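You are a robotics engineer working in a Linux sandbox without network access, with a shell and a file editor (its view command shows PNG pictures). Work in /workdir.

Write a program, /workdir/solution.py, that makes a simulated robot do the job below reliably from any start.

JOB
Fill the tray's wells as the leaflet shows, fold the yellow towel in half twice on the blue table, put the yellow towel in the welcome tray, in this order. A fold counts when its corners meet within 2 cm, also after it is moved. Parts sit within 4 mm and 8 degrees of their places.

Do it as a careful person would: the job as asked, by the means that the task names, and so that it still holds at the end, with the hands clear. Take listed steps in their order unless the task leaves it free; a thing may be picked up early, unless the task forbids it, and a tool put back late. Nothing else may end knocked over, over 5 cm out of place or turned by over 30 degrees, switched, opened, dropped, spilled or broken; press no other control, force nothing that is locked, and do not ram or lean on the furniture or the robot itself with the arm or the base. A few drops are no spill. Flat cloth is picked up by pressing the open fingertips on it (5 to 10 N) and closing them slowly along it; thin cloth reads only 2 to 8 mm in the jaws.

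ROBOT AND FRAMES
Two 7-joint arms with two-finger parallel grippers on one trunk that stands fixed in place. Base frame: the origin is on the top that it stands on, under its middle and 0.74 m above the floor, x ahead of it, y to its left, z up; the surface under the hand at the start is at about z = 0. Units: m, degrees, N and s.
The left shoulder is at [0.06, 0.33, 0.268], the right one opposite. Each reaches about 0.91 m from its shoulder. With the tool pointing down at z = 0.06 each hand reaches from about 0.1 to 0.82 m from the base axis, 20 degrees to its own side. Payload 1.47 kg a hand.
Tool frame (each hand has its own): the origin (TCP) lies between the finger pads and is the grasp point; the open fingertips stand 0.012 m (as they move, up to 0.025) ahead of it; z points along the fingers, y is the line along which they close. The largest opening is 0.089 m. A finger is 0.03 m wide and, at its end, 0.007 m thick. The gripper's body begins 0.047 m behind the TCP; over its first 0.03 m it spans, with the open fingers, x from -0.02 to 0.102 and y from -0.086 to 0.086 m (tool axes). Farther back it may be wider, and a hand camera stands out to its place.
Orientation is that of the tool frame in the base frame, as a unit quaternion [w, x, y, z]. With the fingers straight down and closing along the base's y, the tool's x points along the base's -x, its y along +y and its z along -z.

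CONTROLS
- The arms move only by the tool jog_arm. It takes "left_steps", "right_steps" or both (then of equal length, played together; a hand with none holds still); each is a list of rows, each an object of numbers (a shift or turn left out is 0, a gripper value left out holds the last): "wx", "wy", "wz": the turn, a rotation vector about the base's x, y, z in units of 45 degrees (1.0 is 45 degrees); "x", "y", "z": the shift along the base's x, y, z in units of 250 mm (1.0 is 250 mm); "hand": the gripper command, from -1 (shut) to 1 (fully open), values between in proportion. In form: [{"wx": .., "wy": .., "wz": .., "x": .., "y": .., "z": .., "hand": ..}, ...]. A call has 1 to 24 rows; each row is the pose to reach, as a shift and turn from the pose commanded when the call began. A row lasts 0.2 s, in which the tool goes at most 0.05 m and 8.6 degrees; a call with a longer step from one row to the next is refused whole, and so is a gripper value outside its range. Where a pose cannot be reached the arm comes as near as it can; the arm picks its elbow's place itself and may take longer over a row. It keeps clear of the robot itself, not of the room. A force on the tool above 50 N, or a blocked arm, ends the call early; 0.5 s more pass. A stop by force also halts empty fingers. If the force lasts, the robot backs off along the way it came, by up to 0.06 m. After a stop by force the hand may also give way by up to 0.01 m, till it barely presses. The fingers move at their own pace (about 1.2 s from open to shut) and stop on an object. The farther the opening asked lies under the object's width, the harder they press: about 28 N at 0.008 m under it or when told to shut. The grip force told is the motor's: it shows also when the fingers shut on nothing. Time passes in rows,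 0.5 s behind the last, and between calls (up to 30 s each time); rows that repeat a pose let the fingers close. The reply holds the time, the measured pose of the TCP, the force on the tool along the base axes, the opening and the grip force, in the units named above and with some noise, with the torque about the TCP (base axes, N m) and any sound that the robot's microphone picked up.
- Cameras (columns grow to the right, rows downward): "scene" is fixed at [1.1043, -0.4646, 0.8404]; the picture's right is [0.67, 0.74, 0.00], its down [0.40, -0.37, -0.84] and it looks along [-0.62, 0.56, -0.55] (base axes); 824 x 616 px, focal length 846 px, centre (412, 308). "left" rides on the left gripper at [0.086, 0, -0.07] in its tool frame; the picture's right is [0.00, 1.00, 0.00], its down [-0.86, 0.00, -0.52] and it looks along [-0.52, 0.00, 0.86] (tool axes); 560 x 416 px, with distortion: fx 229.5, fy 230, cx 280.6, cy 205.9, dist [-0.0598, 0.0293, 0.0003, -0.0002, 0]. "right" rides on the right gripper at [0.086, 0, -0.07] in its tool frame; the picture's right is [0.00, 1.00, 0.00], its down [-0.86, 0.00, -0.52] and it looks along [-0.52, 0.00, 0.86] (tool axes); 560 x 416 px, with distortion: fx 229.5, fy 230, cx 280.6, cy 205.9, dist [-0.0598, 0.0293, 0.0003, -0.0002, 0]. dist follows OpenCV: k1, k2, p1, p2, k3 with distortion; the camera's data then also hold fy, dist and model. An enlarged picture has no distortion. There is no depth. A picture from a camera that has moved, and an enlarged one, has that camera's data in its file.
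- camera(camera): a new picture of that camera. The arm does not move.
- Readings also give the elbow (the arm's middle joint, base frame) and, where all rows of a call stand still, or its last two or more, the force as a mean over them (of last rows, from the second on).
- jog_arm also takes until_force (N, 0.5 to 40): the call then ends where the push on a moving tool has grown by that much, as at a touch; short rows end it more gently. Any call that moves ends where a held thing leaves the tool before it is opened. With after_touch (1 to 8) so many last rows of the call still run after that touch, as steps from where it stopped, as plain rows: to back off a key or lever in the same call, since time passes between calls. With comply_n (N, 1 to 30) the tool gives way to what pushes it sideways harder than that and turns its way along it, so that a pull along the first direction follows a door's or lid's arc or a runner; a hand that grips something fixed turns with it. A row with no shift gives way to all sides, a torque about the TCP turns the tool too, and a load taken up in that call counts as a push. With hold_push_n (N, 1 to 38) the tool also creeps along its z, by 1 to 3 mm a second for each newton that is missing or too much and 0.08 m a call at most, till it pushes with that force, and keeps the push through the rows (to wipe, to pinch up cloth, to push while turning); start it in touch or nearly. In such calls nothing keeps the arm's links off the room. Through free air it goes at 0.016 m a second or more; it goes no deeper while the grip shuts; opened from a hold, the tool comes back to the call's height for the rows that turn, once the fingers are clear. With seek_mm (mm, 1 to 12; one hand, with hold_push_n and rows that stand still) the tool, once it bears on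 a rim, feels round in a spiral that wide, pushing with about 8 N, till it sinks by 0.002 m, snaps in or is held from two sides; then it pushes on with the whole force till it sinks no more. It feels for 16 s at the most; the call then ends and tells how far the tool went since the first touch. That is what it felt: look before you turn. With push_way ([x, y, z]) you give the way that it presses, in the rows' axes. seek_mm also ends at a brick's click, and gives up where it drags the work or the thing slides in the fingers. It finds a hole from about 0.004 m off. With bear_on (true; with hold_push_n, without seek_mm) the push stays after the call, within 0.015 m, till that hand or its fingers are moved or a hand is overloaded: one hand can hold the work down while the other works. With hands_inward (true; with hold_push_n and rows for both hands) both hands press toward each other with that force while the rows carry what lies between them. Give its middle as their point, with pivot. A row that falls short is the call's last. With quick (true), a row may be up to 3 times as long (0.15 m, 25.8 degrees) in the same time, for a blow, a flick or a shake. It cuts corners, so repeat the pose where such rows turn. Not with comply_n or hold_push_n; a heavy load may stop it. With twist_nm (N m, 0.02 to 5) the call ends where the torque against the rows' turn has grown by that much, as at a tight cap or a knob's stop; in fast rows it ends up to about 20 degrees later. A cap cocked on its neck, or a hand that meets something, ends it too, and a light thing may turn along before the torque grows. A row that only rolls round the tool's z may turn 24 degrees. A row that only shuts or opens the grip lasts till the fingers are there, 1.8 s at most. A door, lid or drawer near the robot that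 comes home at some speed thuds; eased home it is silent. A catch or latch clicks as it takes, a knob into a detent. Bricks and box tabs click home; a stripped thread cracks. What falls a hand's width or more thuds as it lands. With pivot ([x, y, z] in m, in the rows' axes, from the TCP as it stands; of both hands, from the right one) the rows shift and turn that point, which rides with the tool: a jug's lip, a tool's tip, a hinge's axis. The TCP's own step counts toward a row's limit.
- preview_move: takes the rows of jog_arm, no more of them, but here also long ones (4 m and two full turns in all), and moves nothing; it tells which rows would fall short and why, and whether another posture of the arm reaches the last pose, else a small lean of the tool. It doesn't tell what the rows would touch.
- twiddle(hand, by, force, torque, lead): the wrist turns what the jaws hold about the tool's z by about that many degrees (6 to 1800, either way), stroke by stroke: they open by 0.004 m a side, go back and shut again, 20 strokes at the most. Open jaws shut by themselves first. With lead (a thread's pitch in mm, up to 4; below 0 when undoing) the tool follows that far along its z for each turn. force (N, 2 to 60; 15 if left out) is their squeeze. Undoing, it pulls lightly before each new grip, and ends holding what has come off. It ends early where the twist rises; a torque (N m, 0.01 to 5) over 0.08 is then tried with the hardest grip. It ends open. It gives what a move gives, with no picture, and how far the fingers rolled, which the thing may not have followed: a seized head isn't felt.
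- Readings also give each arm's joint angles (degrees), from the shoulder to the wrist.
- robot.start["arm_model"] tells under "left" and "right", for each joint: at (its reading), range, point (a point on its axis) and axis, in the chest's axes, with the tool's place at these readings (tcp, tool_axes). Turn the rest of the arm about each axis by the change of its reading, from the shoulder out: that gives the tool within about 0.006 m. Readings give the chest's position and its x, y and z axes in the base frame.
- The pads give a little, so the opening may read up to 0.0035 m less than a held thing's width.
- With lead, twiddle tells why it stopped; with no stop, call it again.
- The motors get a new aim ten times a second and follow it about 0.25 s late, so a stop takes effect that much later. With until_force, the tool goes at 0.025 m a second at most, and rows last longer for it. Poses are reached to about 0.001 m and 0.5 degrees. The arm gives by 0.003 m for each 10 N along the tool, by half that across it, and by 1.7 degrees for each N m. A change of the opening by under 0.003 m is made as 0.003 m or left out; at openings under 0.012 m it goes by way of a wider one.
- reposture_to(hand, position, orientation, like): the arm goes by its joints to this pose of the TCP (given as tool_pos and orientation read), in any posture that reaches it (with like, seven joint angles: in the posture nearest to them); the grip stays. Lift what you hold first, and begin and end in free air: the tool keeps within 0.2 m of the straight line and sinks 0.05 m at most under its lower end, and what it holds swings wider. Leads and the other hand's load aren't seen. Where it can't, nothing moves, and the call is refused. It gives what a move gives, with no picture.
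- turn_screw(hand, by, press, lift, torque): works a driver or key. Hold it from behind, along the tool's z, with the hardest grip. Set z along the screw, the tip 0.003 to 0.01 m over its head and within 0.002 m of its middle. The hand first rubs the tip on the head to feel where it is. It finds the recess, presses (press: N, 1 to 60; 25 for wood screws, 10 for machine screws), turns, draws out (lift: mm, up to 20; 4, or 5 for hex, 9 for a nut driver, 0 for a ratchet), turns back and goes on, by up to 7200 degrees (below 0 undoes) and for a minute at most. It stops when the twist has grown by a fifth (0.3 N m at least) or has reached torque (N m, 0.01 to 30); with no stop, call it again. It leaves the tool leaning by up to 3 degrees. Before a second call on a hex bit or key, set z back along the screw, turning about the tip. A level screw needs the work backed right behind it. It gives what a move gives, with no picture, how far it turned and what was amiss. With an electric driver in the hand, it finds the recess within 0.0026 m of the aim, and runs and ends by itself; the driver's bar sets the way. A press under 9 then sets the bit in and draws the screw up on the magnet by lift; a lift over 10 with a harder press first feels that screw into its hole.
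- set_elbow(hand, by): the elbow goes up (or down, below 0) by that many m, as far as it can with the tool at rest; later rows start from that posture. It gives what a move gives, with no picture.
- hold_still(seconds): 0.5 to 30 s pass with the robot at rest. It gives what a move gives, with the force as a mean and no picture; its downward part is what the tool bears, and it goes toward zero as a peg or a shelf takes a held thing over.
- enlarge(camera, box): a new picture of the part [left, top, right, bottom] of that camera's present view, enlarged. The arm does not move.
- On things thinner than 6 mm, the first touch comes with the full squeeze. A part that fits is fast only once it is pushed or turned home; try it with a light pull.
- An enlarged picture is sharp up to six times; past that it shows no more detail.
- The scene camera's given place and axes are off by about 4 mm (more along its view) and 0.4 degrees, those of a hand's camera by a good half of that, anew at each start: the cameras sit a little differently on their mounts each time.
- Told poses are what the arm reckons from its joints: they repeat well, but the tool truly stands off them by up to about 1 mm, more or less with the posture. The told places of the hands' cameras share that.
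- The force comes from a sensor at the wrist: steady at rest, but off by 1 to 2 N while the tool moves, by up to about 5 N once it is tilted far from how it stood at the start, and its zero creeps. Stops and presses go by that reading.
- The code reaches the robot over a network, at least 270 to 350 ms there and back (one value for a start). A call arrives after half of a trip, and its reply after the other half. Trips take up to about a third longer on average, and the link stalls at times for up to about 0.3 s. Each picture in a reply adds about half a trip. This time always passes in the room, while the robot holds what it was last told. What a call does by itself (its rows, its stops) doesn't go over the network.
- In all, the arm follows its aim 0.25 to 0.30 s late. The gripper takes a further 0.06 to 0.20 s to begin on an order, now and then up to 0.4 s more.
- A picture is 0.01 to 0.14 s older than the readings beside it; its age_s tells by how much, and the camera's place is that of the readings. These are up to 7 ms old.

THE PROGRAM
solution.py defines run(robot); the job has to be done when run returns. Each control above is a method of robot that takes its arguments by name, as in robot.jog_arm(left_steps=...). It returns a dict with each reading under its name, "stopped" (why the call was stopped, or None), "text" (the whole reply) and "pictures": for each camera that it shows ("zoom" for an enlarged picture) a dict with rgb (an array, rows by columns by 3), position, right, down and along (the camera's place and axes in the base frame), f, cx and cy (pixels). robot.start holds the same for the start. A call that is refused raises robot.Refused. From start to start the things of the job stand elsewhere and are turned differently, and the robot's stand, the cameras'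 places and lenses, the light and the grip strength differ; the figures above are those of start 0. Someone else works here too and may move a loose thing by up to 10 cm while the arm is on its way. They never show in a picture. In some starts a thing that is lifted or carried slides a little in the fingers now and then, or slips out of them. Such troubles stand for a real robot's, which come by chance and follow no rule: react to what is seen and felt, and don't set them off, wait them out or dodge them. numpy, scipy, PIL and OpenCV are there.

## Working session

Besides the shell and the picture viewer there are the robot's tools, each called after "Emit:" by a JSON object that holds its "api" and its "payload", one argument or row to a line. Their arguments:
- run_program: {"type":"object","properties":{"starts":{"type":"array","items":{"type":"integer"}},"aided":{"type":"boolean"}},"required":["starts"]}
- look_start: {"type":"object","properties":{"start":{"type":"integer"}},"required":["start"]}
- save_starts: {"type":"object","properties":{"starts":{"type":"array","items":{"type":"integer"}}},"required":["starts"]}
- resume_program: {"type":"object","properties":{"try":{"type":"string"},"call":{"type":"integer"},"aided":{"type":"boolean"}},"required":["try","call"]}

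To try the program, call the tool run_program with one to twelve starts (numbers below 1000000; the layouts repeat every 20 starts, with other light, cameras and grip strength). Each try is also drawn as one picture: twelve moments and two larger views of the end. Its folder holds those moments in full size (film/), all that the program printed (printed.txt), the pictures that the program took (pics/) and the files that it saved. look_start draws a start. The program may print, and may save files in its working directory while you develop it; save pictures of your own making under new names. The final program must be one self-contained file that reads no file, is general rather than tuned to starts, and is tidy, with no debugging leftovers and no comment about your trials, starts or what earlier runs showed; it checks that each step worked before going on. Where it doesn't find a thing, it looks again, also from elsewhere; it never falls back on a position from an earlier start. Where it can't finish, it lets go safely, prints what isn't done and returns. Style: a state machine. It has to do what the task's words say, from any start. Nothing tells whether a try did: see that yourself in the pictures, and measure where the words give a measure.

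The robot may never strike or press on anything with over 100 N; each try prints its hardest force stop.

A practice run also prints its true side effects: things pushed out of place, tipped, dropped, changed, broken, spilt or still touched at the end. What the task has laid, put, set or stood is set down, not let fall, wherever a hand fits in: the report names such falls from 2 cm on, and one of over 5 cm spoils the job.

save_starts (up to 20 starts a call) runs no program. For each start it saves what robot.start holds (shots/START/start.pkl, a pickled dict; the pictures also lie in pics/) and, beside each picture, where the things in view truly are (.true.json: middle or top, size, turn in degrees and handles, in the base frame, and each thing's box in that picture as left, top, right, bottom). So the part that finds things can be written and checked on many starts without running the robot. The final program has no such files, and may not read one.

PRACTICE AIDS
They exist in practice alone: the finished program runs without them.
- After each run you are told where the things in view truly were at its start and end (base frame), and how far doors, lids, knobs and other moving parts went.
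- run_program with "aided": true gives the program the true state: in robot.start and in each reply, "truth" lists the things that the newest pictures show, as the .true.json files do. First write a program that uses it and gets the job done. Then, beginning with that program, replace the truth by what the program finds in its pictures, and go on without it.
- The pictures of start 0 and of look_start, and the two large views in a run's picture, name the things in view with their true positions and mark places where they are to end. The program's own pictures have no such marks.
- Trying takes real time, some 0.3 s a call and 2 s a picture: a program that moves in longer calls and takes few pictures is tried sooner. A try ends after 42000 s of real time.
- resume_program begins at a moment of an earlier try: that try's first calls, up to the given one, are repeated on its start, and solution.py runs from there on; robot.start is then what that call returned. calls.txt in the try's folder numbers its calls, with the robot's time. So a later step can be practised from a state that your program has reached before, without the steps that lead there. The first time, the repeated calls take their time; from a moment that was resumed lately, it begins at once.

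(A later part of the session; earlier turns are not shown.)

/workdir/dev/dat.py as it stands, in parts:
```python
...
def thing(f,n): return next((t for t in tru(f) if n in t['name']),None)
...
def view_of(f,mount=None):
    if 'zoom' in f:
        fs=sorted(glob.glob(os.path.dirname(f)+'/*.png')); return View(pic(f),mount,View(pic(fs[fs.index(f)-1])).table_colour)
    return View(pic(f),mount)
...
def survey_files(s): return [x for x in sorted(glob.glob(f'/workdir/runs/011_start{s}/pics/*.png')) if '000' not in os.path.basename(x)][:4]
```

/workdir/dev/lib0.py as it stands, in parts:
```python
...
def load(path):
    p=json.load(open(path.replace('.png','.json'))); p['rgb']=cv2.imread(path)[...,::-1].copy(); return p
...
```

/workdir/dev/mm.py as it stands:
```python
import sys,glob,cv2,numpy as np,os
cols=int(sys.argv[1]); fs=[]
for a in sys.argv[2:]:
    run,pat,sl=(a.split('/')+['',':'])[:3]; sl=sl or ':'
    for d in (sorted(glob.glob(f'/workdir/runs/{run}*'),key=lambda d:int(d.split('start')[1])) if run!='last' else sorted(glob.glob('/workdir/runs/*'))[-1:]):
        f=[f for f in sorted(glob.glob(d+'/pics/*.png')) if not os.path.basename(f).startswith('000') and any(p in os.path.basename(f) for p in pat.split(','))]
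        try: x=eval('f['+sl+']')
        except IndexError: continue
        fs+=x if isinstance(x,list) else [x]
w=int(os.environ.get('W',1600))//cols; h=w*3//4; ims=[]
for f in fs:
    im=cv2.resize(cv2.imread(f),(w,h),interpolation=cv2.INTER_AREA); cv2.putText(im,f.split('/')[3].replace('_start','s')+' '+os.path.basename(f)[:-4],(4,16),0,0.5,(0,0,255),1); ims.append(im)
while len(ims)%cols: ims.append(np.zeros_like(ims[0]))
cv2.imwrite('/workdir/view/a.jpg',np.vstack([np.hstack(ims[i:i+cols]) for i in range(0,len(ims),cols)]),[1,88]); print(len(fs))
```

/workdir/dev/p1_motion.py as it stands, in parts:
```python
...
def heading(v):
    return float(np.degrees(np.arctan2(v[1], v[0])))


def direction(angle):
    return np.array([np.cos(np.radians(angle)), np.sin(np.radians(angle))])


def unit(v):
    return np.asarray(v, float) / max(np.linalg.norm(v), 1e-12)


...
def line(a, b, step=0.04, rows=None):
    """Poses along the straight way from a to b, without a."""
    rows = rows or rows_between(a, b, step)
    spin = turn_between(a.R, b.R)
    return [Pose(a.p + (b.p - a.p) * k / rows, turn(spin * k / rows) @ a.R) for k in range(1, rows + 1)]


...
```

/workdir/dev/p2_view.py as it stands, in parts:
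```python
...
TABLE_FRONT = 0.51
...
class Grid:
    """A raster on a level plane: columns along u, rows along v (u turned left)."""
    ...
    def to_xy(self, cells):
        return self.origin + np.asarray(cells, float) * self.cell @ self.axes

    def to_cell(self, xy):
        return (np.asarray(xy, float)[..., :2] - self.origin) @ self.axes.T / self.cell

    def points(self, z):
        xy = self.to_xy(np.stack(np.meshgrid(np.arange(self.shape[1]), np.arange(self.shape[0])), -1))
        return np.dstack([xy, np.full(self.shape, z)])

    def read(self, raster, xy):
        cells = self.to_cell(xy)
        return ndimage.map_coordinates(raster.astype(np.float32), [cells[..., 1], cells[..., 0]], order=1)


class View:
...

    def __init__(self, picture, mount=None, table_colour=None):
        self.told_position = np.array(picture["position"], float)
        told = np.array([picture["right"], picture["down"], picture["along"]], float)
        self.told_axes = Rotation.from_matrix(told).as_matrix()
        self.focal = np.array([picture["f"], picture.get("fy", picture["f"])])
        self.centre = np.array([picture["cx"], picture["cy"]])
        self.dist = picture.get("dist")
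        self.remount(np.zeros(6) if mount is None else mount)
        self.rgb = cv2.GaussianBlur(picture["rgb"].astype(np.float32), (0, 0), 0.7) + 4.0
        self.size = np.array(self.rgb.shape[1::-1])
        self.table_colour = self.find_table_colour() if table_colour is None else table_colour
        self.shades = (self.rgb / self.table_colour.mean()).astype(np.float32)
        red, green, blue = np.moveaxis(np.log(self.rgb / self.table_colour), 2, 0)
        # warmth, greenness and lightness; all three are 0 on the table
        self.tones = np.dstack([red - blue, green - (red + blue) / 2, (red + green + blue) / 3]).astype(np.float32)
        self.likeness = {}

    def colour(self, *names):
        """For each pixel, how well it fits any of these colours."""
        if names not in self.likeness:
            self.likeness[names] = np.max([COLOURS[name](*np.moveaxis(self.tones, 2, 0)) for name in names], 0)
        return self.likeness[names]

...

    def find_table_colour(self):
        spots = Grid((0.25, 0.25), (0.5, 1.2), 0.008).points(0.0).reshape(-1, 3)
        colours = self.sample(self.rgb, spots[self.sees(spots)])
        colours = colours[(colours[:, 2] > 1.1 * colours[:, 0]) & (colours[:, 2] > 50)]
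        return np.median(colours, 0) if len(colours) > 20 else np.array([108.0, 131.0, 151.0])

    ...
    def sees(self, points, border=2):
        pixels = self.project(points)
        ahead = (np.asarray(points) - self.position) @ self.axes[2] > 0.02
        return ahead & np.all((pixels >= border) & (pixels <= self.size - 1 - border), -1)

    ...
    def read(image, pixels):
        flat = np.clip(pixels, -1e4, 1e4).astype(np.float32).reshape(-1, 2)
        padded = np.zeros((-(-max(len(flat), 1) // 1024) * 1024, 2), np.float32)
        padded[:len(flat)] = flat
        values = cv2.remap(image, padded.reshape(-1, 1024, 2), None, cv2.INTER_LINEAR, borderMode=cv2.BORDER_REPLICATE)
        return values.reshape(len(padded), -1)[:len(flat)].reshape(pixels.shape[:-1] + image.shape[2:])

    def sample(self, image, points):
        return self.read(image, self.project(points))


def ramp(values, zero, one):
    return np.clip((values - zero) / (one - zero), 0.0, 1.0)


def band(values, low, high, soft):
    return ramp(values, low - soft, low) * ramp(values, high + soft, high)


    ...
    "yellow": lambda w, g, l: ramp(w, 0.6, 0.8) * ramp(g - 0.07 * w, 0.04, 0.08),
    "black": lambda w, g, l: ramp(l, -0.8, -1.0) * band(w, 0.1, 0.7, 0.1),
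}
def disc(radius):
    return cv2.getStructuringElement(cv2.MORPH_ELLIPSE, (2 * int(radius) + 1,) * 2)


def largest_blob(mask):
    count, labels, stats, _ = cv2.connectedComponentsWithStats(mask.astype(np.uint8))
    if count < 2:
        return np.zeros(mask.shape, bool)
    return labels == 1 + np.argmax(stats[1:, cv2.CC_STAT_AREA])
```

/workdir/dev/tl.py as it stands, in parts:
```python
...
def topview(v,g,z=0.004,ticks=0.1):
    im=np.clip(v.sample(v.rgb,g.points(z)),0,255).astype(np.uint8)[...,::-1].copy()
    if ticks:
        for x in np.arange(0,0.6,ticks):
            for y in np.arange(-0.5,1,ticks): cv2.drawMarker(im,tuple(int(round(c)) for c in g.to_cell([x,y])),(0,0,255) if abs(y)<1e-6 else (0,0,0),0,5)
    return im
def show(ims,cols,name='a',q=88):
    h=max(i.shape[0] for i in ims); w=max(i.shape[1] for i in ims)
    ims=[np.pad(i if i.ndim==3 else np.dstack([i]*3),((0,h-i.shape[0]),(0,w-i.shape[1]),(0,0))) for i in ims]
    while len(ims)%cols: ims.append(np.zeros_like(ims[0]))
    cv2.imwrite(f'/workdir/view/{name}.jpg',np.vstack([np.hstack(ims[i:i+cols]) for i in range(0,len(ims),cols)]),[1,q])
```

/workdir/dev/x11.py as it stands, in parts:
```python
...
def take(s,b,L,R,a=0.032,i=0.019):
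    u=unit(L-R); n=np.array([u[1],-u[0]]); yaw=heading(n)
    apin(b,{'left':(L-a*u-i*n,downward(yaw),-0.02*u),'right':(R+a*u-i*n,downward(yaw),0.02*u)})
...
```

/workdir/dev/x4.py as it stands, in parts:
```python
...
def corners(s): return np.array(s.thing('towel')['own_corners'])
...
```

Emit:
{"api": "resume_program", "payload": {
  "try": "024_start1",
  "call": 194,
  "aided": true
}}

```text
start 1: the program ran to its end; ended at 510 s after 36 calls; force stops 0; side effects: face towel is still touched; picture: runs/029_start1/film.png
truly, at the start (base frame, m): oak welcome tray middle [0.244, 0.678, 0.017], turned 78.0 degrees; blue tooth tumbler middle [0.172, 0.04, 0.043], turned -26.0 degrees; little shampoo bottle middle [0.265, 0.028, 0.039], turned 55.0 degrees; little gel bottle middle [0.367, -0.09, 0.043], turned -115.0 degrees; little lotion bottle middle [0.479, 0.158, 0.046], turned -24.0 degrees; wrapped rose soap middle [0.322, 0.038, 0.031], turned 79.0 degrees; yellow towel middle [0.284, 0.238, 0.022], its own corners [[0.196, 0.189, 0.009], [0.313, 0.321, 0.003], [0.296, 0.258, 0.064], [0.343, 0.087, 0.003]], 25% lying open; blue table top [0.17, 0.3, 0.0], turned 90.0 degrees; welcome tray top [0.251, 0.715, 0.006], turned 78.0 degrees
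truly, at the end (base frame, m): oak welcome tray middle [0.244, 0.683, 0.017], turned 78.0 degrees; blue tooth tumbler middle [0.109, 0.605, 0.049], turned -12.0 degrees; little shampoo bottle middle [0.174, 0.591, 0.045], turned 47.0 degrees; little gel bottle middle [0.227, 0.581, 0.049], turned -94.0 degrees; little lotion bottle middle [0.277, 0.57, 0.052], turned -16.0 degrees; wrapped rose soap middle [0.35, 0.556, 0.041], turned 79.0 degrees; yellow towel middle [0.387, -0.017, 0.183], its own corners [[0.313, -0.042, 0.133], [0.443, -0.012, 0.307], [0.452, -0.02, 0.322], [0.425, -0.038, 0.301]], 9% lying open; blue table top [0.17, 0.3, 0.0], turned 90.0 degrees; welcome tray top [0.252, 0.72, 0.006], turned 78.0 degrees
variant 1
  pinch {'right': (0.0288, [0.3925, 0.1724, 0.0313], 0.0096, [-0.3, 1.4, 11.2])}
[[452, -273, 3], [441, -79, 161], [451, -85, 165], [448, -272, 11]] 0.0065
[[452, -273, 3], [444, -153, 109], [457, -163, 110], [448, -272, 11]]
[476/163] near [[452, -273, 3], [444, -153, 109], [456, -163, 111], [448, -272, 11]] open 0.27 o 0.0705 0.0065 call 14
[[452, -273, 3], [438, -192, 51], [455, -196, 48], [448, -272, 11]] 0.0065
[478/188] down [[452, -273, 3], [438, -192, 51], [455, -196, 49], [448, -272, 11]] open 0.28 o 0.0705 0.0065 call 17
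[[452, -273, 3], [450, -226, 34], [461, -234, 48], [448, -273, 11]]
[[452, -273, 3], [449, -232, 26], [457, -255, 28], [449, -273, 13]]
[486/236] done [[452, -273, 3], [449, -232, 26], [457, -255, 28], [449, -273, 13]] open 0.28 o 0.0705 0.0393 call 24
{'name': 'yellow towel', 'centre': [0.387, -0.141, 0.013], 'corners': [[0.312, -0.027, 0.02], [0.307, -0.273, 0.012], [0.452, -0.273, 0.003], [0.46, -0.014, 0.017]], 'top_z': 0.04, 'own_corners': [[0.452, -0.273, 0.003], [0.449, -0.232, 0.026], [0.457, -0.255, 0.028], [0.449, -0.273, 0.013]], 'lies_open': 0.28}
  pinch {'left': (0.0311, [0.396, -0.2175, 0.0377], 0.0112, [-0.5, -3.1, 10.1])}
[[447, -277, 3], [445, -220, 38], [450, -233, 53], [427, -242, 31]]
[[313, -62, 134], [443, -12, 307], [452, -20, 322], [425, -38, 301]] 0.0104
[509/410] hang [[310, -42, 134], [443, -11, 307], [452, -20, 322], [425, -38, 301]] open 0.1 o 0.0104 0.0393 call 36
```

```bash
cd /workdir; W=1600 python3 dev/mm.py 4 last//-11:
```

```text
11
```

View /workdir/view/a.jpg

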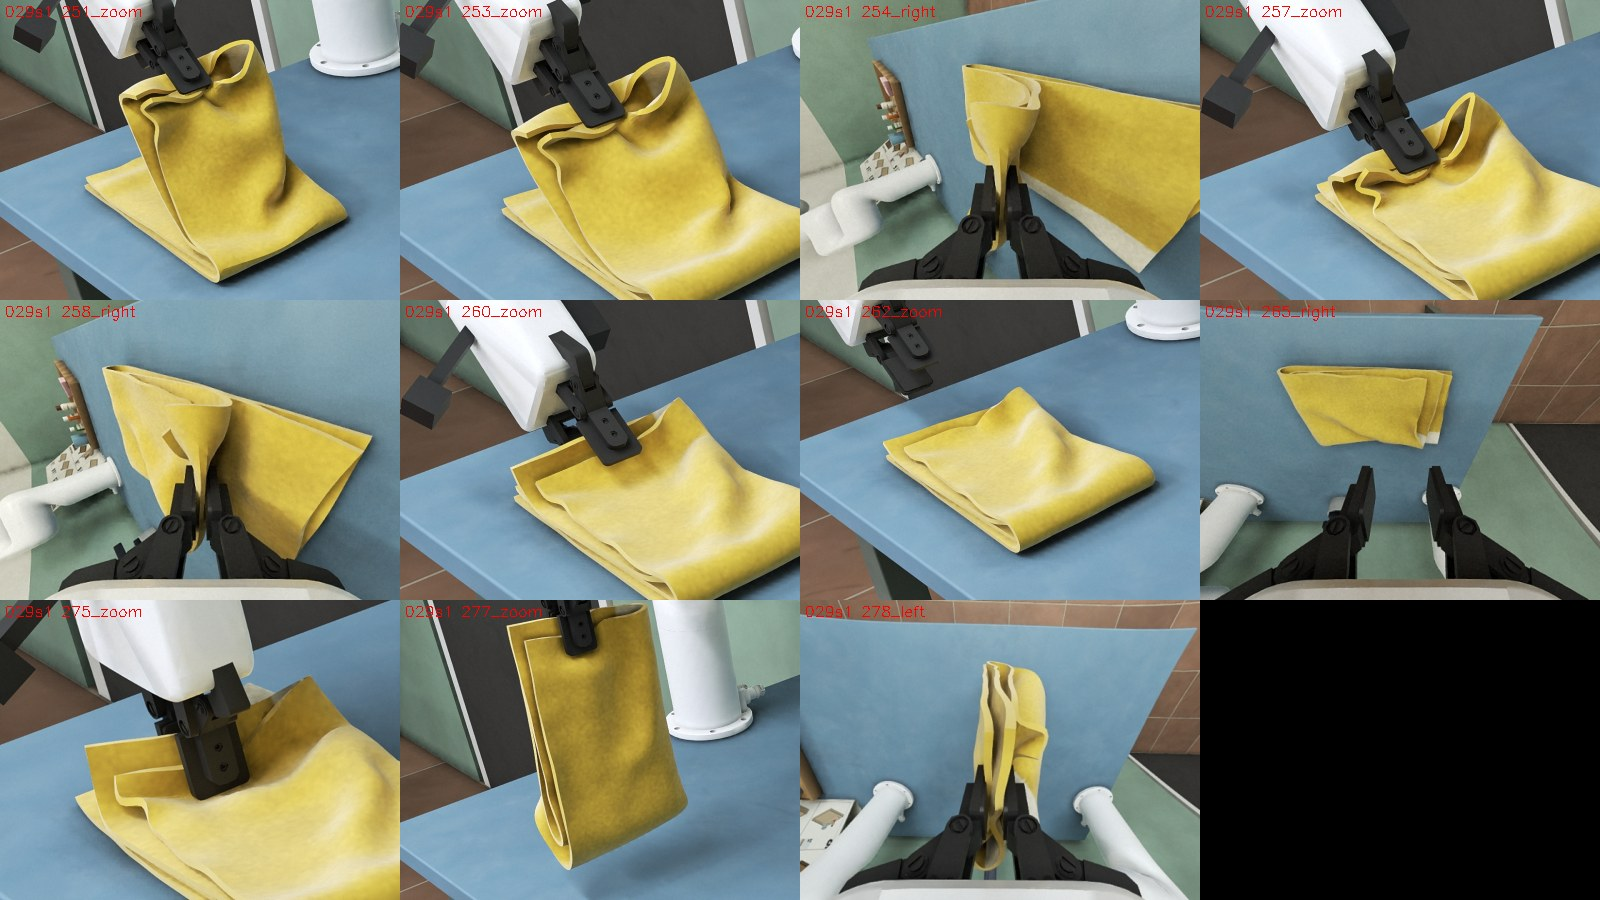

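```bash
cd /workdir/dev; for f in t19.py t20.py t21.py t22.py t23.py t24.py; do echo "### $f"; cat $f; done; python3 - <<'E'
import json,glob,numpy as np
for s in range(20):
    f=glob.glob(f'/workdir/shots/{s}/pics/*scene*.true.json')[0]; T=json.load(open(f))
    P=[t['centre'][:2] for t in T if any(w in t['name'] for w in('bottle','soap','tumbler'))]
    tw=[t for t in T if 'towel' in t['name']][0]; tr=[t for t in T if 'oak' in t['name']][0]
    a=np.radians(tr['yaw']); ymin=tr['centre'][1]-abs(0.15*np.sin(a))-abs(0.16*np.cos(a))
    print(s,np.min(P,0),np.max(P,0),'towel',tw['centre'][:2],'tray',tr['centre'][:2],tr['yaw'],round(ymin,3))
E
```

```text
### t19.py
from dat import *
ims=[]
for s in S12:
    f=survey_files(s)[2]; v=mview(s,f); t=thing(f,'towel'); C=np.array(t['own_corners'])
    g=Grid(t['centre'][:2],(0.38,0.38),0.001,90)
    im=topview(v,g,0.012,0)
    for k,c in enumerate(C):
        q=v.on_level(v.project(c),0.012); p=tuple(int(x) for x in g.to_cell(q))
        cv2.circle(im,p,4,(0,0,255),1); cv2.putText(im,f'{k}:{c[2]*1000:.0f}',(p[0]+5,p[1]),0,0.45,(0,0,255),1)
    im=im.copy(); cv2.putText(im,str(s),(5,15),0,0.6,(0,0,0),2); ims.append(im)
show(ims,4)
### t20.py
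from dat import *
import time
rng=np.random.default_rng(0); E=[]
t0=time.time()
for s,kind,name,f in notes('011','hover'):
    t=thing(f,name)
    if t is None or t['tilt']>5: continue
    v=mview(s,f); T=tpose(f,name); part=PN[name]
    g=standing(T.p+[*rng.normal(size=2)*0.004,0],heading(T.R[:,0])+rng.normal()*5)
    spots=Grid(g.p,(0.024,0.024),0.004).points(0.0).reshape(-1,3)
    pose,m=find_part(part,[v],spots)
    e=tool_of(v).R.T@(pose.p-T.p)*1000 if pose else np.ones(3)*99
    far=Grid(g.p,(0.3,0.3),0.008).points(0.0).reshape(-1,3); far=far[np.linalg.norm(far-T.p,axis=1)>0.06]
    p2,m2=find_part(part,[v],far)
    E.append([*e[:2],m,m2])
    if np.abs(e[:2]).max()>3 or m<0.6 or m2>0.3: print(s,name,e.round(1),round(m,2),round(m2,2),round(wrap(heading(pose.R[:,0])-heading(T.R[:,0]),180),1) if name=='soap' else '',os.path.basename(f))
E=np.array(E); print(len(E),E.mean(0),E.std(0),(time.time()-t0)/len(E))
### t21.py
from dat import *
import time
rng=np.random.default_rng(0); E=[]; t0=time.time()
names=[p.name for p in PARTS]
for s,kind,name,f in notes('011','above'):
    t=thing(f,name); T=tpose(f,'oak')
    if t is None or T is None or t['centre'][1]<0.35: continue
    v=mview(s,f); part=PN[name]; k=names.index(name)
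    way=[(part,tpose(f,name))]+[(p,seat(p,T)) for p in PARTS[:k]]
    big=rng.random()<0.5
    last=standing(T.p+[*rng.normal(size=2)*(0.04 if big else 0.002),0],heading(T.R[:,0])+rng.normal()*(5 if big else 0.5))
    pose=find_tray(v,PARTS[k:],way,last)
    if pose is None: print(s,name,'none',big); continue
    e=tool_of(v).R.T@(seat(part,pose).p-seat(part,T).p)*1000; a=wrap(heading(pose.R[:,0])-heading(T.R[:,0]))
    E.append([*e[:2],a])
    if np.abs(e[:2]).max()>2.5 or abs(a)>2: print(s,name,e.round(1),round(a,1),big,os.path.basename(f))
E=np.array(E); print(len(E),np.median(E,0),np.median(np.abs(E),0),(time.time()-t0)/len(E))
### t22.py
from dat import *
import time
rng=np.random.default_rng(0); t0=time.time()
names=[p.name for p in PARTS]; ims=[]
for K in ('low','zoom'):
  E={n:[] for n in names}
  for s,kind,name,f in notes('011',K):
    t=thing(f,name); T=tpose(f,'oak')
    if t is None or T is None or t['centre'][1]<0.35: continue
    v=mview(s,f); part=PN[name]; k=names.index(name); P=tpose(f,name); tool=tool_of(v)
    # nominal hold
    x=tool.R[:,0]; pitch=np.degrees(np.arcsin(tool.R[2,0])); 
    g=standing(tool.p-part.grip_height*UP, heading(T.R[:,0]) if name=='soap' else 0); hold=compose(inverse(g),tool)
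    pose,sup=part_in_hand(part,v,tool,hold)
    way=[(part,pose)]+[(p,seat(p,T)) for p in PARTS[:k]]
    last=standing(T.p+[*rng.normal(size=2)*0.0015,0],heading(T.R[:,0])+rng.normal()*0.3)
    tr,sw=tray_by_wells(v,last,PARTS[k:k+2],way,0.003)
    d=(pose.p-seat(part,tr).p)-(P.p-seat(part,T).p)
    A=downward(heading(tool.R[:,1])+90)
    e=A.T@d*1000; e1=A.T@(pose.p-P.p)*1000
    E[name].append([*e,*e1,sup,sw])
    if np.abs(e[:2]).max()>1.6:
        print(K,s,name,e.round(1),e1.round(1),round(sup,2),round(sw,2),'tilt',t['tilt'],np.degrees(np.arccos(pose.R[2,2])).round(1))
        if K=='low' and len(ims)<8: ims.append(draw(v,[(part_sketch(part),pose),(wells_sketch(PARTS[k:k+2],way),tr)],scale=1.6))
  for n in names: print(K,n,np.median(E[n],0).round(2),np.std(E[n],0).round(2)[:3])
print(time.time()-t0); show(ims,4)
### t23.py
from dat import *
import time
names=[p.name for p in PARTS]; R={}
for s,kind,name,f in notes('011','after'):
    t=thing(f,name); T=tpose(f,'oak')
    if t is None or T is None or t['centre'][1]<0.35: continue
    v=mview(s,f); part=PN[name]; k=names.index(name)
    R.setdefault(name,[]).append(stands_in_well(part,v,T))
    if k<4: R.setdefault('absent '+names[k+1],[]).append(stands_in_well(PARTS[k+1],v,T))
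for k,x in R.items(): print(k,np.array(x).round(2))
for s in S12:
    f=sorted(glob.glob(f'/workdir/runs/011_start{s}/pics/*left.png'))[-1]; v=mview(s,f); T=tpose(f,'oak')
    tr=find_tray(v,[],(),standing(T.p+[0.02,0.03,0],heading(T.R[:,0])+4))
    print(s,np.array([round(stands_in_well(p,v,tr),2) for p in PARTS]),[int(np.linalg.norm(seat(p,T).p-tpose(f,p.name).p)<0.008) if thing(f,p.name) else -1 for p in PARTS])
### t24.py
from dat import *
import time
L=pickle.load(open('lying.pkl','rb')); ims=[]
for s,name,f in L:
    if 'left' not in f: continue
    t=thing(f,name); v=mview(s,f); c=np.array(t['centre'])
    if c[2]<-0.05 or not v.sees(c,25) or np.linalg.norm(c-v.position)>0.5: continue
    part=PN[name]; t0=time.time()
    spots=Grid((0.2,0.3),(0.62,1.3),0.008).points(0.0).reshape(-1,3)
    pose,m=find_part(part,[v],spots,True)
    if pose is None: print(s,name,'none'); continue
    print(s,name,os.path.basename(f),c,t['tilt'],'err',((placed(pose,part.middle)-c)*1000).round(),'tilt',np.degrees(np.arccos(pose.R[2,2])).round(),'m %.2f t %.1f'%(m,time.time()-t0))
    if len(ims)<16: ims.append(draw(v,[(part_sketch(part),pose)],scale=2.5)[37:-37,37:-37])
show(ims,5)Traceback (most recent call last):
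  File "<stdin>", line 4, in <module>
  File "<stdin>", line 4, in <genexpr>
TypeError: string indices must be integers, not 'str'
```

```bash
cd /workdir/dev; python3 - <<'E'
import json,glob,numpy as np
for s in range(20):
    f=glob.glob(f'/workdir/shots/{s}/pics/*scene*.true.json')[0]; T=json.load(open(f))
    if isinstance(T,dict): T=[v for v in T.values() if isinstance(v,list)][0]
    P=[t['centre'][:2] for t in T if any(w in t['name'] for w in('bottle','soap','tumbler'))]
    tw=[t for t in T if 'towel' in t['name']][0]; tr=[t for t in T if 'oak' in t['name']][0]
    a=np.radians(tr['yaw']); ymin=tr['centre'][1]-abs(0.15*np.sin(a))-abs(0.16*np.cos(a))
    print(s,np.min(P,0),np.max(P,0),'towel',tw['centre'][:2],'tray',tr['centre'][:2],tr['yaw'],round(ymin,3))
E
python3 t19.py; grep -h "MOVED" ../runs/011*/printed.txt
```

```text
0 [ 0.079 -0.085] [0.416 0.21 ] towel [0.315, 0.212] tray [0.231, 0.631] -168.0 0.443
1 [ 0.172 -0.09 ] [0.479 0.158] towel [0.284, 0.238] tray [0.244, 0.678] 78.0 0.498
2 [ 0.186 -0.314] [0.462 0.154] towel [0.32, 0.12] tray [0.279, 0.588] 89.0 0.435
3 [ 0.175 -0.256] [0.461 0.076] towel [0.329, 0.279] tray [0.278, 0.709] 125.0 0.494
4 [ 0.193 -0.151] [0.469 0.168] towel [0.277, 0.201] tray [0.273, 0.624] -23.0 0.418
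5 [ 0.211 -0.125] [0.479 0.168] towel [0.298, 0.215] tray [0.248, 0.593] -104.0 0.409
6 [ 0.145 -0.17 ] [0.408 0.071] towel [0.278, 0.205] tray [0.242, 0.632] 163.0 0.435
7 [ 0.122 -0.236] [0.47  0.087] towel [0.303, 0.252] tray [0.259, 0.708] -23.0 0.502
8 [ 0.066 -0.139] [0.471 0.123] towel [0.29, 0.237] tray [0.257, 0.594] 16.0 0.399
9 [ 0.129 -0.217] [ 0.433 -0.034] towel [0.325, 0.119] tray [0.269, 0.602] 64.0 0.397
10 [ 0.015 -0.315] [0.422 0.   ] towel [0.331, 0.113] tray [0.308, 0.49] -172.0 0.311
11 [ 0.057 -0.23 ] [0.467 0.103] towel [0.278, 0.285] tray [0.277, 0.674] 71.0 0.48
12 [ 0.208 -0.239] [0.454 0.112] towel [0.293, 0.185] tray [0.236, 0.597] -11.0 0.411
13 [ 0.325 -0.204] [0.476 0.057] towel [0.368, 0.191] tray [0.267, 0.703] 8.0 0.524
14 [ 0.094 -0.135] [ 0.445 -0.011] towel [0.285, 0.247] tray [0.29, 0.633] 66.0 0.431
15 [ 0.119 -0.125] [0.38  0.052] towel [0.27, 0.221] tray [0.271, 0.617] -125.0 0.402
16 [ 0.191 -0.229] [0.428 0.33 ] towel [0.276, 0.247] tray [0.245, 0.663] -13.0 0.473
17 [ 0.081 -0.171] [0.452 0.092] towel [0.298, 0.215] tray [0.237, 0.612] 14.0 0.42
18 [ 0.097 -0.134] [0.402 0.119] towel [0.27, 0.196] tray [0.266, 0.59] -77.0 0.408
19 [ 0.206 -0.15 ] [0.433 0.112] towel [0.269, 0.237] tray [0.265, 0.619] -120.0 0.409
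tumbler MOVED [ 0.177 -0.103  0.   ] [ 0.257 -0.075  0.   ]
tumbler MOVED [ 0.354 -0.119  0.   ] [ 0.43  -0.055  0.   ]
```

View /workdir/view/a.jpg

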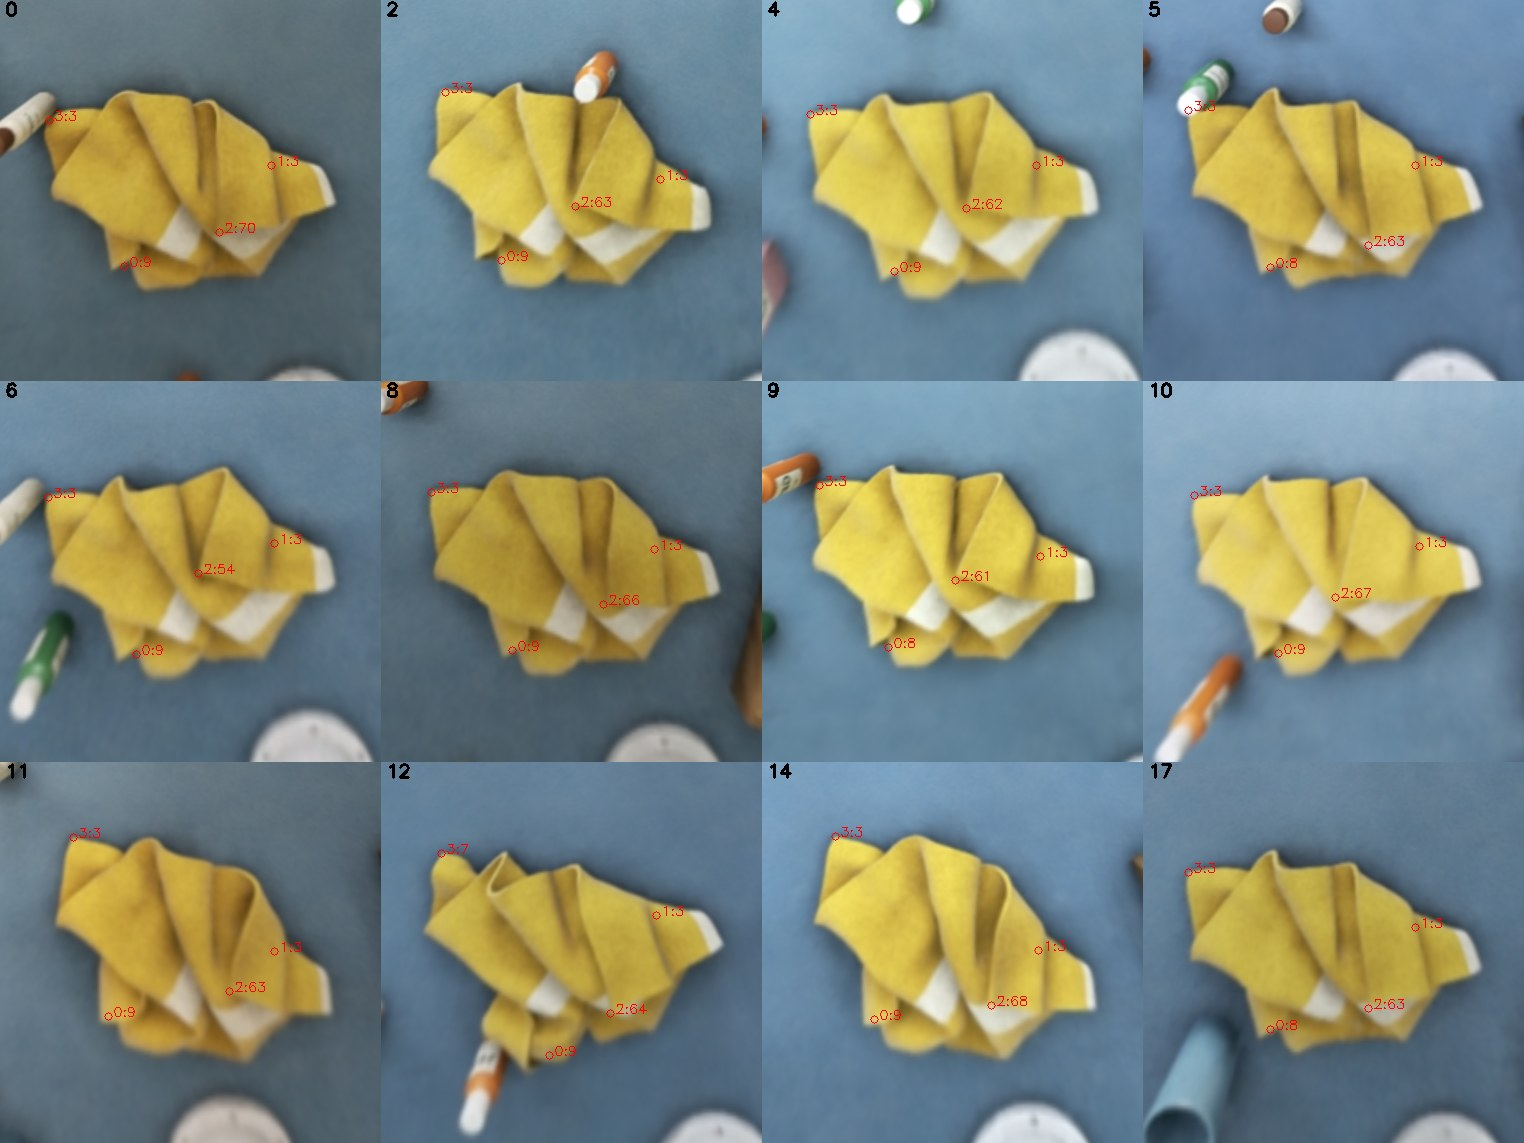

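```bash
cd /workdir; grep -h -i "SETBACK\|lying\|in hand" runs/011*/printed.txt runs/007*/printed.txt | cut -c1-260; for d in runs/011*; do grep -B2 "left the tool" $d/log.txt | sed -E "s/hardest press[^N]*N//" | cut -c1-170 | sed "s|^|$(basename $d) |"; done
```

```text
shampoo SETBACK the left hand fell short of its aim
shampoo SETBACK the left hand fell short of its aim
shampoo in hand off [-0.0023  0.0206  0.0029] 68
gel in hand off [-0.0004  0.0043  0.0008] 36
lotion SETBACK the left hand fell short of its aim
lotion SETBACK the left hand fell short of its aim
lotion SETBACK the left hand fell short of its aim
lotion SETBACK the left hand fell short of its aim
soap SETBACK the left hand fell short of its aim
soap SETBACK the left hand fell short of its aim
soap in hand off [-0.0001  0.0029  0.0001] 0
shampoo SETBACK the left hand fell short of its aim
shampoo SETBACK reposture_to was refused: it found no way there; nothing moved
shampoo SETBACK the left hand fell short of its aim
shampoo SETBACK reposture_to was refused: it found no way there; nothing moved
soap SETBACK reposture_to was refused: it found no way there; nothing moved
soap lying {'name': 'wrapped rose soap', 'centre': [0.468, 0.279, 0.025], 'size': [0.049, 0.019, 0.062], 'yaw': -177.0, 'tilt': 90, 'foot_top_z': [0.0, 0.049]}
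shampoo SETBACK the left hand fell short of its aim
gel in hand off [0.001  0.0015 0.0012] 0
lotion SETBACK the left hand fell short of its aim
lotion SETBACK the left hand fell short of its aim
lotion SETBACK the left hand fell short of its aim
lotion SETBACK the left hand fell short of its aim
tumbler SETBACK reposture_to was refused: it found no way there; nothing moved
tumbler lying {'name': 'blue tooth tumbler', 'centre': [0.437, 0.389, 0.028], 'size': [0.058, 0.055, 0.085], 'yaw': -6.0, 'tilt': 89, 'foot_top_z': [-0.007, 0.062]}
shampoo SETBACK the left hand fell short of its aim
shampoo in hand off [ 0.     -0.0004  0.0055] 0
soap SETBACK stopped in row 3 (left hand): the held thing left the tool
tumbler in hand off [-0.0003  0.0006 -0.0032] 0
lotion in hand off [-0.0006  0.0004 -0.0058] 0
soap in hand off [-0.0002 -0.0001 -0.0046] 0
shampoo in hand off [-0.0005 -0.0007 -0.0034] 0
lotion in hand off [-0.0014 -0.     -0.0055] 0
soap SETBACK stopped in row 3 (left hand): the held thing left the tool
soap lying {'name': 'wrapped rose soap', 'centre': [0.445, -0.138, 0.01], 'size': [0.049, 0.019, 0.062], 'yaw': -139.0, 'tilt': 90, 'foot_top_z': [0.0, 0.019]}
tumbler SETBACK stopped in row 3 (left hand): the held thing left the tool
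tumbler lying {'name': 'blue tooth tumbler', 'centre': [0.397, 0.083, 0.028], 'size': [0.058, 0.055, 0.085], 'yaw': 128.0, 'tilt': 89, 'foot_top_z': [-0.003, 0.059]}
gel in hand off [ 0.39   -0.455  -0.7852] 0
gel SETBACK the left hand fell short of its aim
gel in hand off [ 0.3907 -0.4546 -0.7838] 0
gel SETBACK the left hand fell short of its aim
gel in hand off [ 0.3905 -0.4558 -0.785 ] 0
gel SETBACK the left hand fell short of its aim
gel in hand off [ 0.3907 -0.455  -0.7846] 0
gel SETBACK the left hand fell short of its aim
soap in hand off [ 0.0002 -0.0004 -0.0076] 0
gel SETBACK stopped in row 7 (left hand): the held thing left the tool
gel lying {'name': 'little gel bottle', 'centre': [0.415, 0.215, 0.014], 'size': [0.028, 0.028, 0.085], 'yaw': 39.0, 'tilt': 90, 'foot_top_z': [-0.001, 0.029]}
lotion SETBACK reposture_to was refused: it found no way there; nothing moved
lotion SETBACK reposture_to was refused: it found no way there; nothing moved
lotion SETBACK reposture_to was refused: it found no way there; nothing moved
lotion SETBACK reposture_to was refused: it found no way there; nothing moved
soap SETBACK stopped in row 3 (left hand): the held thing left the tool
011_start2 85 t=151/422 jog_arm {'left_steps': 3, 'until_force': 6}  |l [0.3774, -0.1607, 0.0561] o=0.0709 F=[0.5, 0.2, 0.2] e=0.27
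011_start2 86 t=153/427 jog_arm {'left_steps': 1}  |l [0.3774, -0.1608, 0.0562] o=0.049 F=[0.6, 0.0, 0.4] e=0.27
011_start2 87 t=154/432 jog_arm {'left_steps': 3}  |l [0.3762, -0.1601, 0.1714] o=0.0432 F=[0.2, -0.3, 0.3] e=0.24 stopped in row 3 (left hand): the held thing left the tool; the co
011_start5 78 t=147/404 jog_arm {'left_steps': 3, 'until_force': 6}  |l [0.4102, -0.1257, 0.0558] o=0.0707 F=[-0.2, 0.0, -0.1] e=0.26
011_start5 79 t=149/409 jog_arm {'left_steps': 1}  |l [0.4106, -0.1254, 0.056] o=0.0492 F=[-0.2, -0.1, -0.1] e=0.26
011_start5 80 t=151/416 jog_arm {'left_steps': 3}  |l [0.4108, -0.1246, 0.1717] o=0.0433 F=[0.2, 0.1, -0.2] e=0.23 heard: thud stopped in row 3 (left hand): the held thing left the 
011_start8 10 t=20/45 jog_arm {'left_steps': 2, 'until_force': 6}  |l [0.3582, -0.0063, 0.0677] o=0.0768 F=[-0.2, -0.2, -0.2] e=0.17
011_start8 11 t=22/50 jog_arm {'left_steps': 1}  |l [0.359, -0.0053, 0.0677] o=0.0552 F=[-0.4, -0.3, 0.1] e=0.17
011_start8 12 t=23/55 jog_arm {'left_steps': 3}  |l [0.3588, -0.0062, 0.1827] o=0.0488 F=[-0.1, -0.3, -0.3] e=0.09 stopped in row 3 (left hand): the held thing left the tool; the co
011_start9 48 t=91/253 jog_arm {'left_steps': 1}  |l [0.4212, -0.035, 0.0595] o=0.0283 F=[-0.4, 0.3, 0.0] e=0.04
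011_start9 49 t=93/258 jog_arm {'left_steps': 3}  |l [0.4221, -0.0337, 0.1753] o=0.0283 F=[0.1, -0.2, -0.3] e=0.03
011_start9 50 t=95/264 jog_arm {'left_steps': 15}  |l [0.4649, 0.2454, 0.1768] o=0.0231 F=[-0.2, -0.2, -0.2] e=0.06 heard: thud stopped in row 7 (left hand): the held thing left the
011_start9 --
011_start9 73 t=118/333 jog_arm {'left_steps': 3, 'until_force': 6}  |l [0.2194, -0.1482, 0.0562] o=0.0712 F=[-0.4, 0.1, 0.1] e=0.19
011_start9 74 t=120/341 jog_arm {'left_steps': 1}  |l [0.2195, -0.1482, 0.0564] o=0.0491 F=[-0.3, 0.1, 0.4] e=0.19
011_start9 75 t=122/345 jog_arm {'left_steps': 3}  |l [0.2199, -0.1479, 0.1703] o=0.0439 F=[-0.1, 0.4, 0.0] e=0.14 stopped in row 3 (left hand): the held thing left the tool; the co
```

```bash
cd /workdir/dev; python3 - <<'E'
s=open('p2_view.py').read()
s=s.replace('''    def __init__(self, picture, mount=None, table_colour=None):''','''    def __init__(self, picture, mount=None, usual_table_colour=(108.0, 131.0, 151.0)):''')
s=s.replace('''self.table_colour = self.find_table_colour() if table_colour is None else table_colour''','''self.table_colour = self.find_table_colour(usual_table_colour)''')
s=s.replace('''    def find_table_colour(self):''','''    def find_table_colour(self, usual):''')
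s=s.replace('''else np.array([108.0, 131.0, 151.0])''','''else np.array(usual)''')
s=s.replace('''    "black": lambda''','''    "stripe": lambda w, g, l: band(w, 0.27, 0.7, 0.08) * band(g, -0.06, 0.2, 0.03) * ramp(l, -0.45, -0.25),
    "black": lambda''')
open('p2_view.py','w').write(s)
E
cat > p5_outline.py <<'E'
from p4_plan import *
#<
# ----------------------------------------------------------------------------
# The towel's outline
# ----------------------------------------------------------------------------

TOWEL_LENGTH, TOWEL_WIDTH = 0.48, 0.29     # roughly; the folds go by what is measured
WHOLE_TABLE = Grid((0.3, 0.22), (0.56, 1.42), 0.0015)
SPACING = 0.002                            # between the points of an outline

# index: its place in the outline; sides: the two edges' directions away from it; quality: 1 for a crisp right angle
Corner = namedtuple("Corner", "p index sides quality")


def left_of(v):
    return np.stack([-v[..., 1], v[..., 0]], -1)


def fit_line(points):
    """A point of the best line through the points, its direction (first to last) and how far they stray."""
    middle = points.mean(0)
    _, spread, axes = np.linalg.svd(points - middle, full_matrices=False)
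    return middle, axes[0] * np.sign(axes[0] @ (points[-1] - points[0]) + 1e-12), spread[1] / np.sqrt(len(points))


def cloth_in(view):
    """For each pixel of a hand's camera, whether it shows the towel, and whether the gripper is in the way."""
    yellow = view.colour("yellow")
    stripe = view.colour("stripe") * cv2.dilate(yellow, disc(22))
    gripper = cv2.morphologyEx((view.colour("black") > 0.5).astype(np.uint8), cv2.MORPH_OPEN, disc(2))
    gripper = cv2.dilate(gripper, disc(5))
    gripper[-45:] = 1
    return yellow, stripe, gripper.astype(np.float32)


class Outline:
    """The towel as it lies on a level plane: its mask, its outline (anticlockwise) and the corners in that."""

    def __init__(self, views, grid=WHOLE_TABLE, level=0.004):
        self.grid = grid
        spots = grid.points(level)
        cloth, known = np.ones(grid.shape), np.zeros(grid.shape, bool)
        for view in views:
            yellow, stripe, gripper = (view.sample(image, spots) for image in cloth_in(view))
            seen = view.sees(spots) & (gripper < 0.5)
            cloth = np.where(seen, np.minimum(cloth, np.maximum(yellow, stripe * (spots[..., 0] < TABLE_FRONT - 0.005))), cloth)
            known |= seen
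        mask = ((cloth > 0.5) & known).astype(np.uint8)
        mask = cv2.morphologyEx(cv2.morphologyEx(mask, cv2.MORPH_CLOSE, disc(2)), cv2.MORPH_OPEN, np.ones((3, 3), np.uint8))
        self.mask = ndimage.binary_fill_holes(largest_blob(mask))
        self.area = self.mask.sum() * grid.cell ** 2
        self.points, self.corners = np.zeros((0, 2)), []
        if self.area > 0.002:
            self.trace(ndimage.binary_erosion(known, iterations=3))

    def trace(self, known):
        contour = max(cv2.findContours(self.mask.astype(np.uint8), cv2.RETR_EXTERNAL, cv2.CHAIN_APPROX_NONE)[0], key=len)
        ring = self.grid.to_xy(ndimage.gaussian_filter1d(contour[::-1, 0].astype(float), 1.0, axis=0, mode="wrap"))
        way = np.concatenate([[0.0], np.cumsum(np.linalg.norm(np.diff(ring, axis=0, append=ring[:1]), axis=1))])
        marks = np.arange(0.0, way[-1], SPACING)
        self.points = np.stack([np.interp(marks, way, np.append(column, column[0])) for column in ring.T], 1)
        self.real = self.grid.read(known, self.points) > 0.5
        ahead, behind = np.roll(self.points, -9, 0) - self.points, self.points - np.roll(self.points, 9, 0)
        self.bends = np.degrees(np.arctan2((left_of(behind) * ahead).sum(1), (behind * ahead).sum(1)))
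        peaks = (self.bends > 40) & (self.bends == ndimage.maximum_filter1d(self.bends, 19, mode="wrap"))
        for index in np.flatnonzero(peaks):
            if self.real.take(range(index - 10, index + 11), mode="wrap").all():
                self.corners.append(self.corner_at(index))

    def corner_at(self, index):
        lines = []
        for sign in (-1, 1):
            some = (index + sign * np.arange(3, 19)) % len(self.points)
            lines.append(fit_line(self.points[some[self.real[some]]]))
        (a, u, stray_a), (b, v, stray_b) = lines
        tip = self.points[index]
        if abs(left_of(u) @ v) < 0.3:
            return Corner(tip, index, (u, v), 0.0)
        crossing = a + u * (left_of(v) @ (b - a)) / (left_of(v) @ u)
        blunt = np.linalg.norm(crossing - tip)
        quality = (band(np.degrees(np.arccos(u @ v)), 76.0, 104.0, 22.0) * ramp(blunt, 0.012, 0.005)
                   * ramp(max(stray_a, stray_b), 0.0025, 0.001))
        return Corner(crossing if blunt < 0.008 else tip, index, (u, v), float(quality))

    @property
    def middle(self):
        return self.grid.to_xy(np.mean(np.nonzero(self.mask), 1)[::-1])

    def between(self, first, second):
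        """The indices of the outline from one corner on to another."""
        return (first.index + np.arange((second.index - first.index) % len(self.points) + 1)) % len(self.points)

    def is_hem(self, first, second):
        """Whether the outline runs smoothly and nearly straight from one corner on to the other."""
        run = self.between(first, second)
        chord = np.linalg.norm(second.p - first.p)
        return len(run) > 40 and len(run) * SPACING < 1.08 * chord and np.abs(self.bends[run[12:-12]]).max() < 25

    def corner_near(self, xy, reach):
        near = [corner for corner in self.corners if np.linalg.norm(corner.p - xy) < reach]
        return min(near, key=lambda corner: np.linalg.norm(corner.p - xy) - 0.02 * corner.quality, default=None)

    def covers(self, xy):
        return self.grid.read(self.mask, xy) > 0.5

    def pillars(self):
        """Upright cylinders that cover the towel as a heap."""
        depth = ndimage.distance_transform_edt(self.mask)[::12, ::12] * self.grid.cell
        xy = self.grid.points(0.0)[::12, ::12][depth > 0.015]
        tops = np.minimum(0.012 + depth[depth > 0.015], 0.065)
        return np.column_stack([xy[:, :2], np.full(len(xy), 0.012), tops])

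    def pinch_spot(self, tip, along, opening):
        """The place nearest to a tip where both fingertips, closing along this direction, stand on cloth."""
        across = left_of(along)
        feet = np.array([side * (opening / 2 + out) * along + width * across
                         for side in (-1, 1) for out in (0.0, 0.0095) for width in (-0.018, 0.0, 0.018)])
        spots = Grid(tip, (0.16, 0.16), 0.002, heading(along)).points(0.0)[..., :2].reshape(-1, 2)
        costs = np.linalg.norm(spots - tip, axis=1) + 0.012 * (~self.covers(spots[:, None] + feet)).sum(1)
        return spots[costs.argmin()]


def around(xy, size=0.24):
    return Grid(xy, (size, size), 0.001)


def hanging_pairs(outline):
    """Pairs of corners (left, right) by which the towel should hang out well, the best first.

    Each comes with whether the two are the ends of a long hem.
    """
    options = []
    for left, right in itertools.permutations(outline.corners, 2):
        chord = left.p - right.p
        span, along = np.linalg.norm(chord), unit(chord)
        if span < 0.2 or along[1] < 0.5:
            continue
        forward = -left_of(along)
        behind = (outline.points @ forward).max() - left.p @ forward
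        lined_up = ramp(-left.sides[0] @ along, 0.85, 0.97) + ramp(right.sides[1] @ along, 0.85, 0.97)
        long_hem = (abs(span - TOWEL_LENGTH) < 0.06 and outline.is_hem(right, left)
                    and min(left.quality, right.quality) > 0.25)
        merit = (3.0 * long_hem - 6.0 * abs(span - TOWEL_LENGTH) + 0.5 * (left.quality + right.quality)
                 + 0.3 * lined_up - 3.0 * behind + 0.5 * along[1])
        options.append((merit, left, right, long_hem))
    return [option[1:] for option in sorted(options, key=lambda option: -option[0])]


def rectangle_of(outline):
    """The box round the outline (middle, long axis, length, width) and the share of it that is cloth."""
    (x, y), (a, b), angle = cv2.minAreaRect(outline.points.astype(np.float32) * 1000)
    axis = direction(angle + 90.0 * (b > a))
    return np.array([x, y]) / 1000, axis * np.sign(axis[1] + 1e-9), max(a, b) / 1000, min(a, b) / 1000, outline.area * 1e6 / (a * b)
E
cat > t25.py <<'E'
from dat import *
from p5_outline import *
import time
def drawo(o,v,C=None,pairs=True):
    g=o.grid; im=topview(v,g,0.004,0)
    P=lambda xy: tuple(int(round(c)) for c in g.to_cell(xy))
    for p,r in zip(o.points[::2],o.real[::2] if len(o.points) else []): cv2.circle(im,P(p),0,(0,0,255) if r else (255,0,0),-1)
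    for c in o.corners: cv2.circle(im,P(c.p),5,(0,int(255*c.quality),255-int(255*c.quality)),1)
    if C is not None:
        for c in C: cv2.drawMarker(im,P(c),(255,0,255),1,5)
    if pairs:
        for l,r,hem in hanging_pairs(o)[:1]:
            u=unit(l.p-r.p); cv2.line(im,P(o.pinch_spot(l.p,u,0.045)),P(o.pinch_spot(r.p,u,0.045)),(0,160,0) if hem else (0,0,0),1)
    return np.ascontiguousarray(im[::-1,::-1].transpose(1,0,2))
if __name__=='__main__':
    ims=[]; G=Grid((0.32,0.02),(0.42,0.78),0.0015)
    F=[survey_files(s)[2] for s in (0,2,5,12)]+[f'/workdir/runs/{r}_start1/pics/{n}.png' for r,n in (('016','101_left'),('018','150_left'),('019','180_left'),('021','182_left'),('022','203_left'),('024','237_left'),('023','221_left'),('029','265_right'))]
    for f in F:
        v=view_of(f); t0=time.time(); o=Outline([v],G); t=thing(f,'towel'); C=np.array(t['own_corners']) if t else None
        print(f[-30:],round(o.area,3),[(c.p*1000).round().astype(int).tolist()+[round(c.quality,1)] for c in o.corners if c.quality>0.3],round(time.time()-t0,2),None if C is None else (C[:,:2]*1000).astype(int).tolist())
        ims.append(drawo(o,v,C))
    show(ims,3)
E
python3 t25.py
```

```text
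s/011_start0/pics/008_left.png 0.043 [[294, 363, 1.0], [216, 283, 0.7], [203, 160, 0.5], [299, 68, 0.6]] 0.11 [[236, 146], [335, 295], [315, 238], [381, 68]]
s/011_start2/pics/008_left.png 0.043 [[327, -28, 0.9], [417, -17, 1.0], [270, 264, 1.0]] 0.08 [[247, 49], [325, 209], [337, 138], [415, -11]]
s/011_start5/pics/008_left.png 0.041 [[388, 56, 0.4], [398, 152, 0.4], [274, 374, 1.0], [203, 293, 0.4], [288, 73, 0.9]] 0.07 [[217, 152], [317, 300], [284, 246], [374, 67]]
/011_start12/pics/008_left.png 0.043 [[392, 113, 1.0], [292, 346, 0.8], [307, 33, 0.7]] 0.07 [[187, 163], [324, 272], [275, 224], [390, 53]]
s/016_start1/pics/101_left.png 0.071 [[474, 112, 0.6], [328, 255, 0.9], [165, 47, 1.0]] 0.08 [[202, 58], [358, 208], [398, 90], [372, -101]]
s/018_start1/pics/150_left.png 0.083 [[298, -245, 1.0], [300, 243, 1.0], [178, 247, 0.7], [128, -227, 0.9]] 0.07 [[210, -197], [208, 221], [300, 234], [300, -237]]
s/019_start1/pics/180_left.png 0.077 [[469, 184, 1.0], [323, 222, 1.0], [193, -255, 1.0]] 0.07 [[302, -284], [446, 182], [445, 170], [318, -255]]
s/021_start1/pics/182_left.png 0.131 [[378, -326, 0.7], [506, 169, 1.0], [201, 202, 0.9], [157, -263, 0.7]] 0.07 [[365, -304], [506, 165], [215, 193], [221, -264]]
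s/022_start1/pics/203_left.png 0.116 [[372, -296, 1.0], [388, 211, 1.0], [152, -270, 0.4]] 0.07 [[255, -275], [223, 206], [386, 205], [375, -290]]
s/024_start1/pics/237_left.png 0.079 [[454, 225, 1.0], [294, 226, 1.0], [294, -289, 1.0]] 0.08 [[452, -274], [445, 221], [454, 217], [448, -274]]
s/023_start1/pics/221_left.png 0.037 [[445, 225, 1.0]] 0.08 [[448, -275], [445, 221], [426, 181], [428, -234]]
/029_start1/pics/265_right.png 0.046 [[455, -277, 1.0], [458, 3, 1.0], [283, -12, 0.9], [299, -277, 0.4]] 0.08 [[452, -273], [449, -232], [457, -255], [449, -273]]
```

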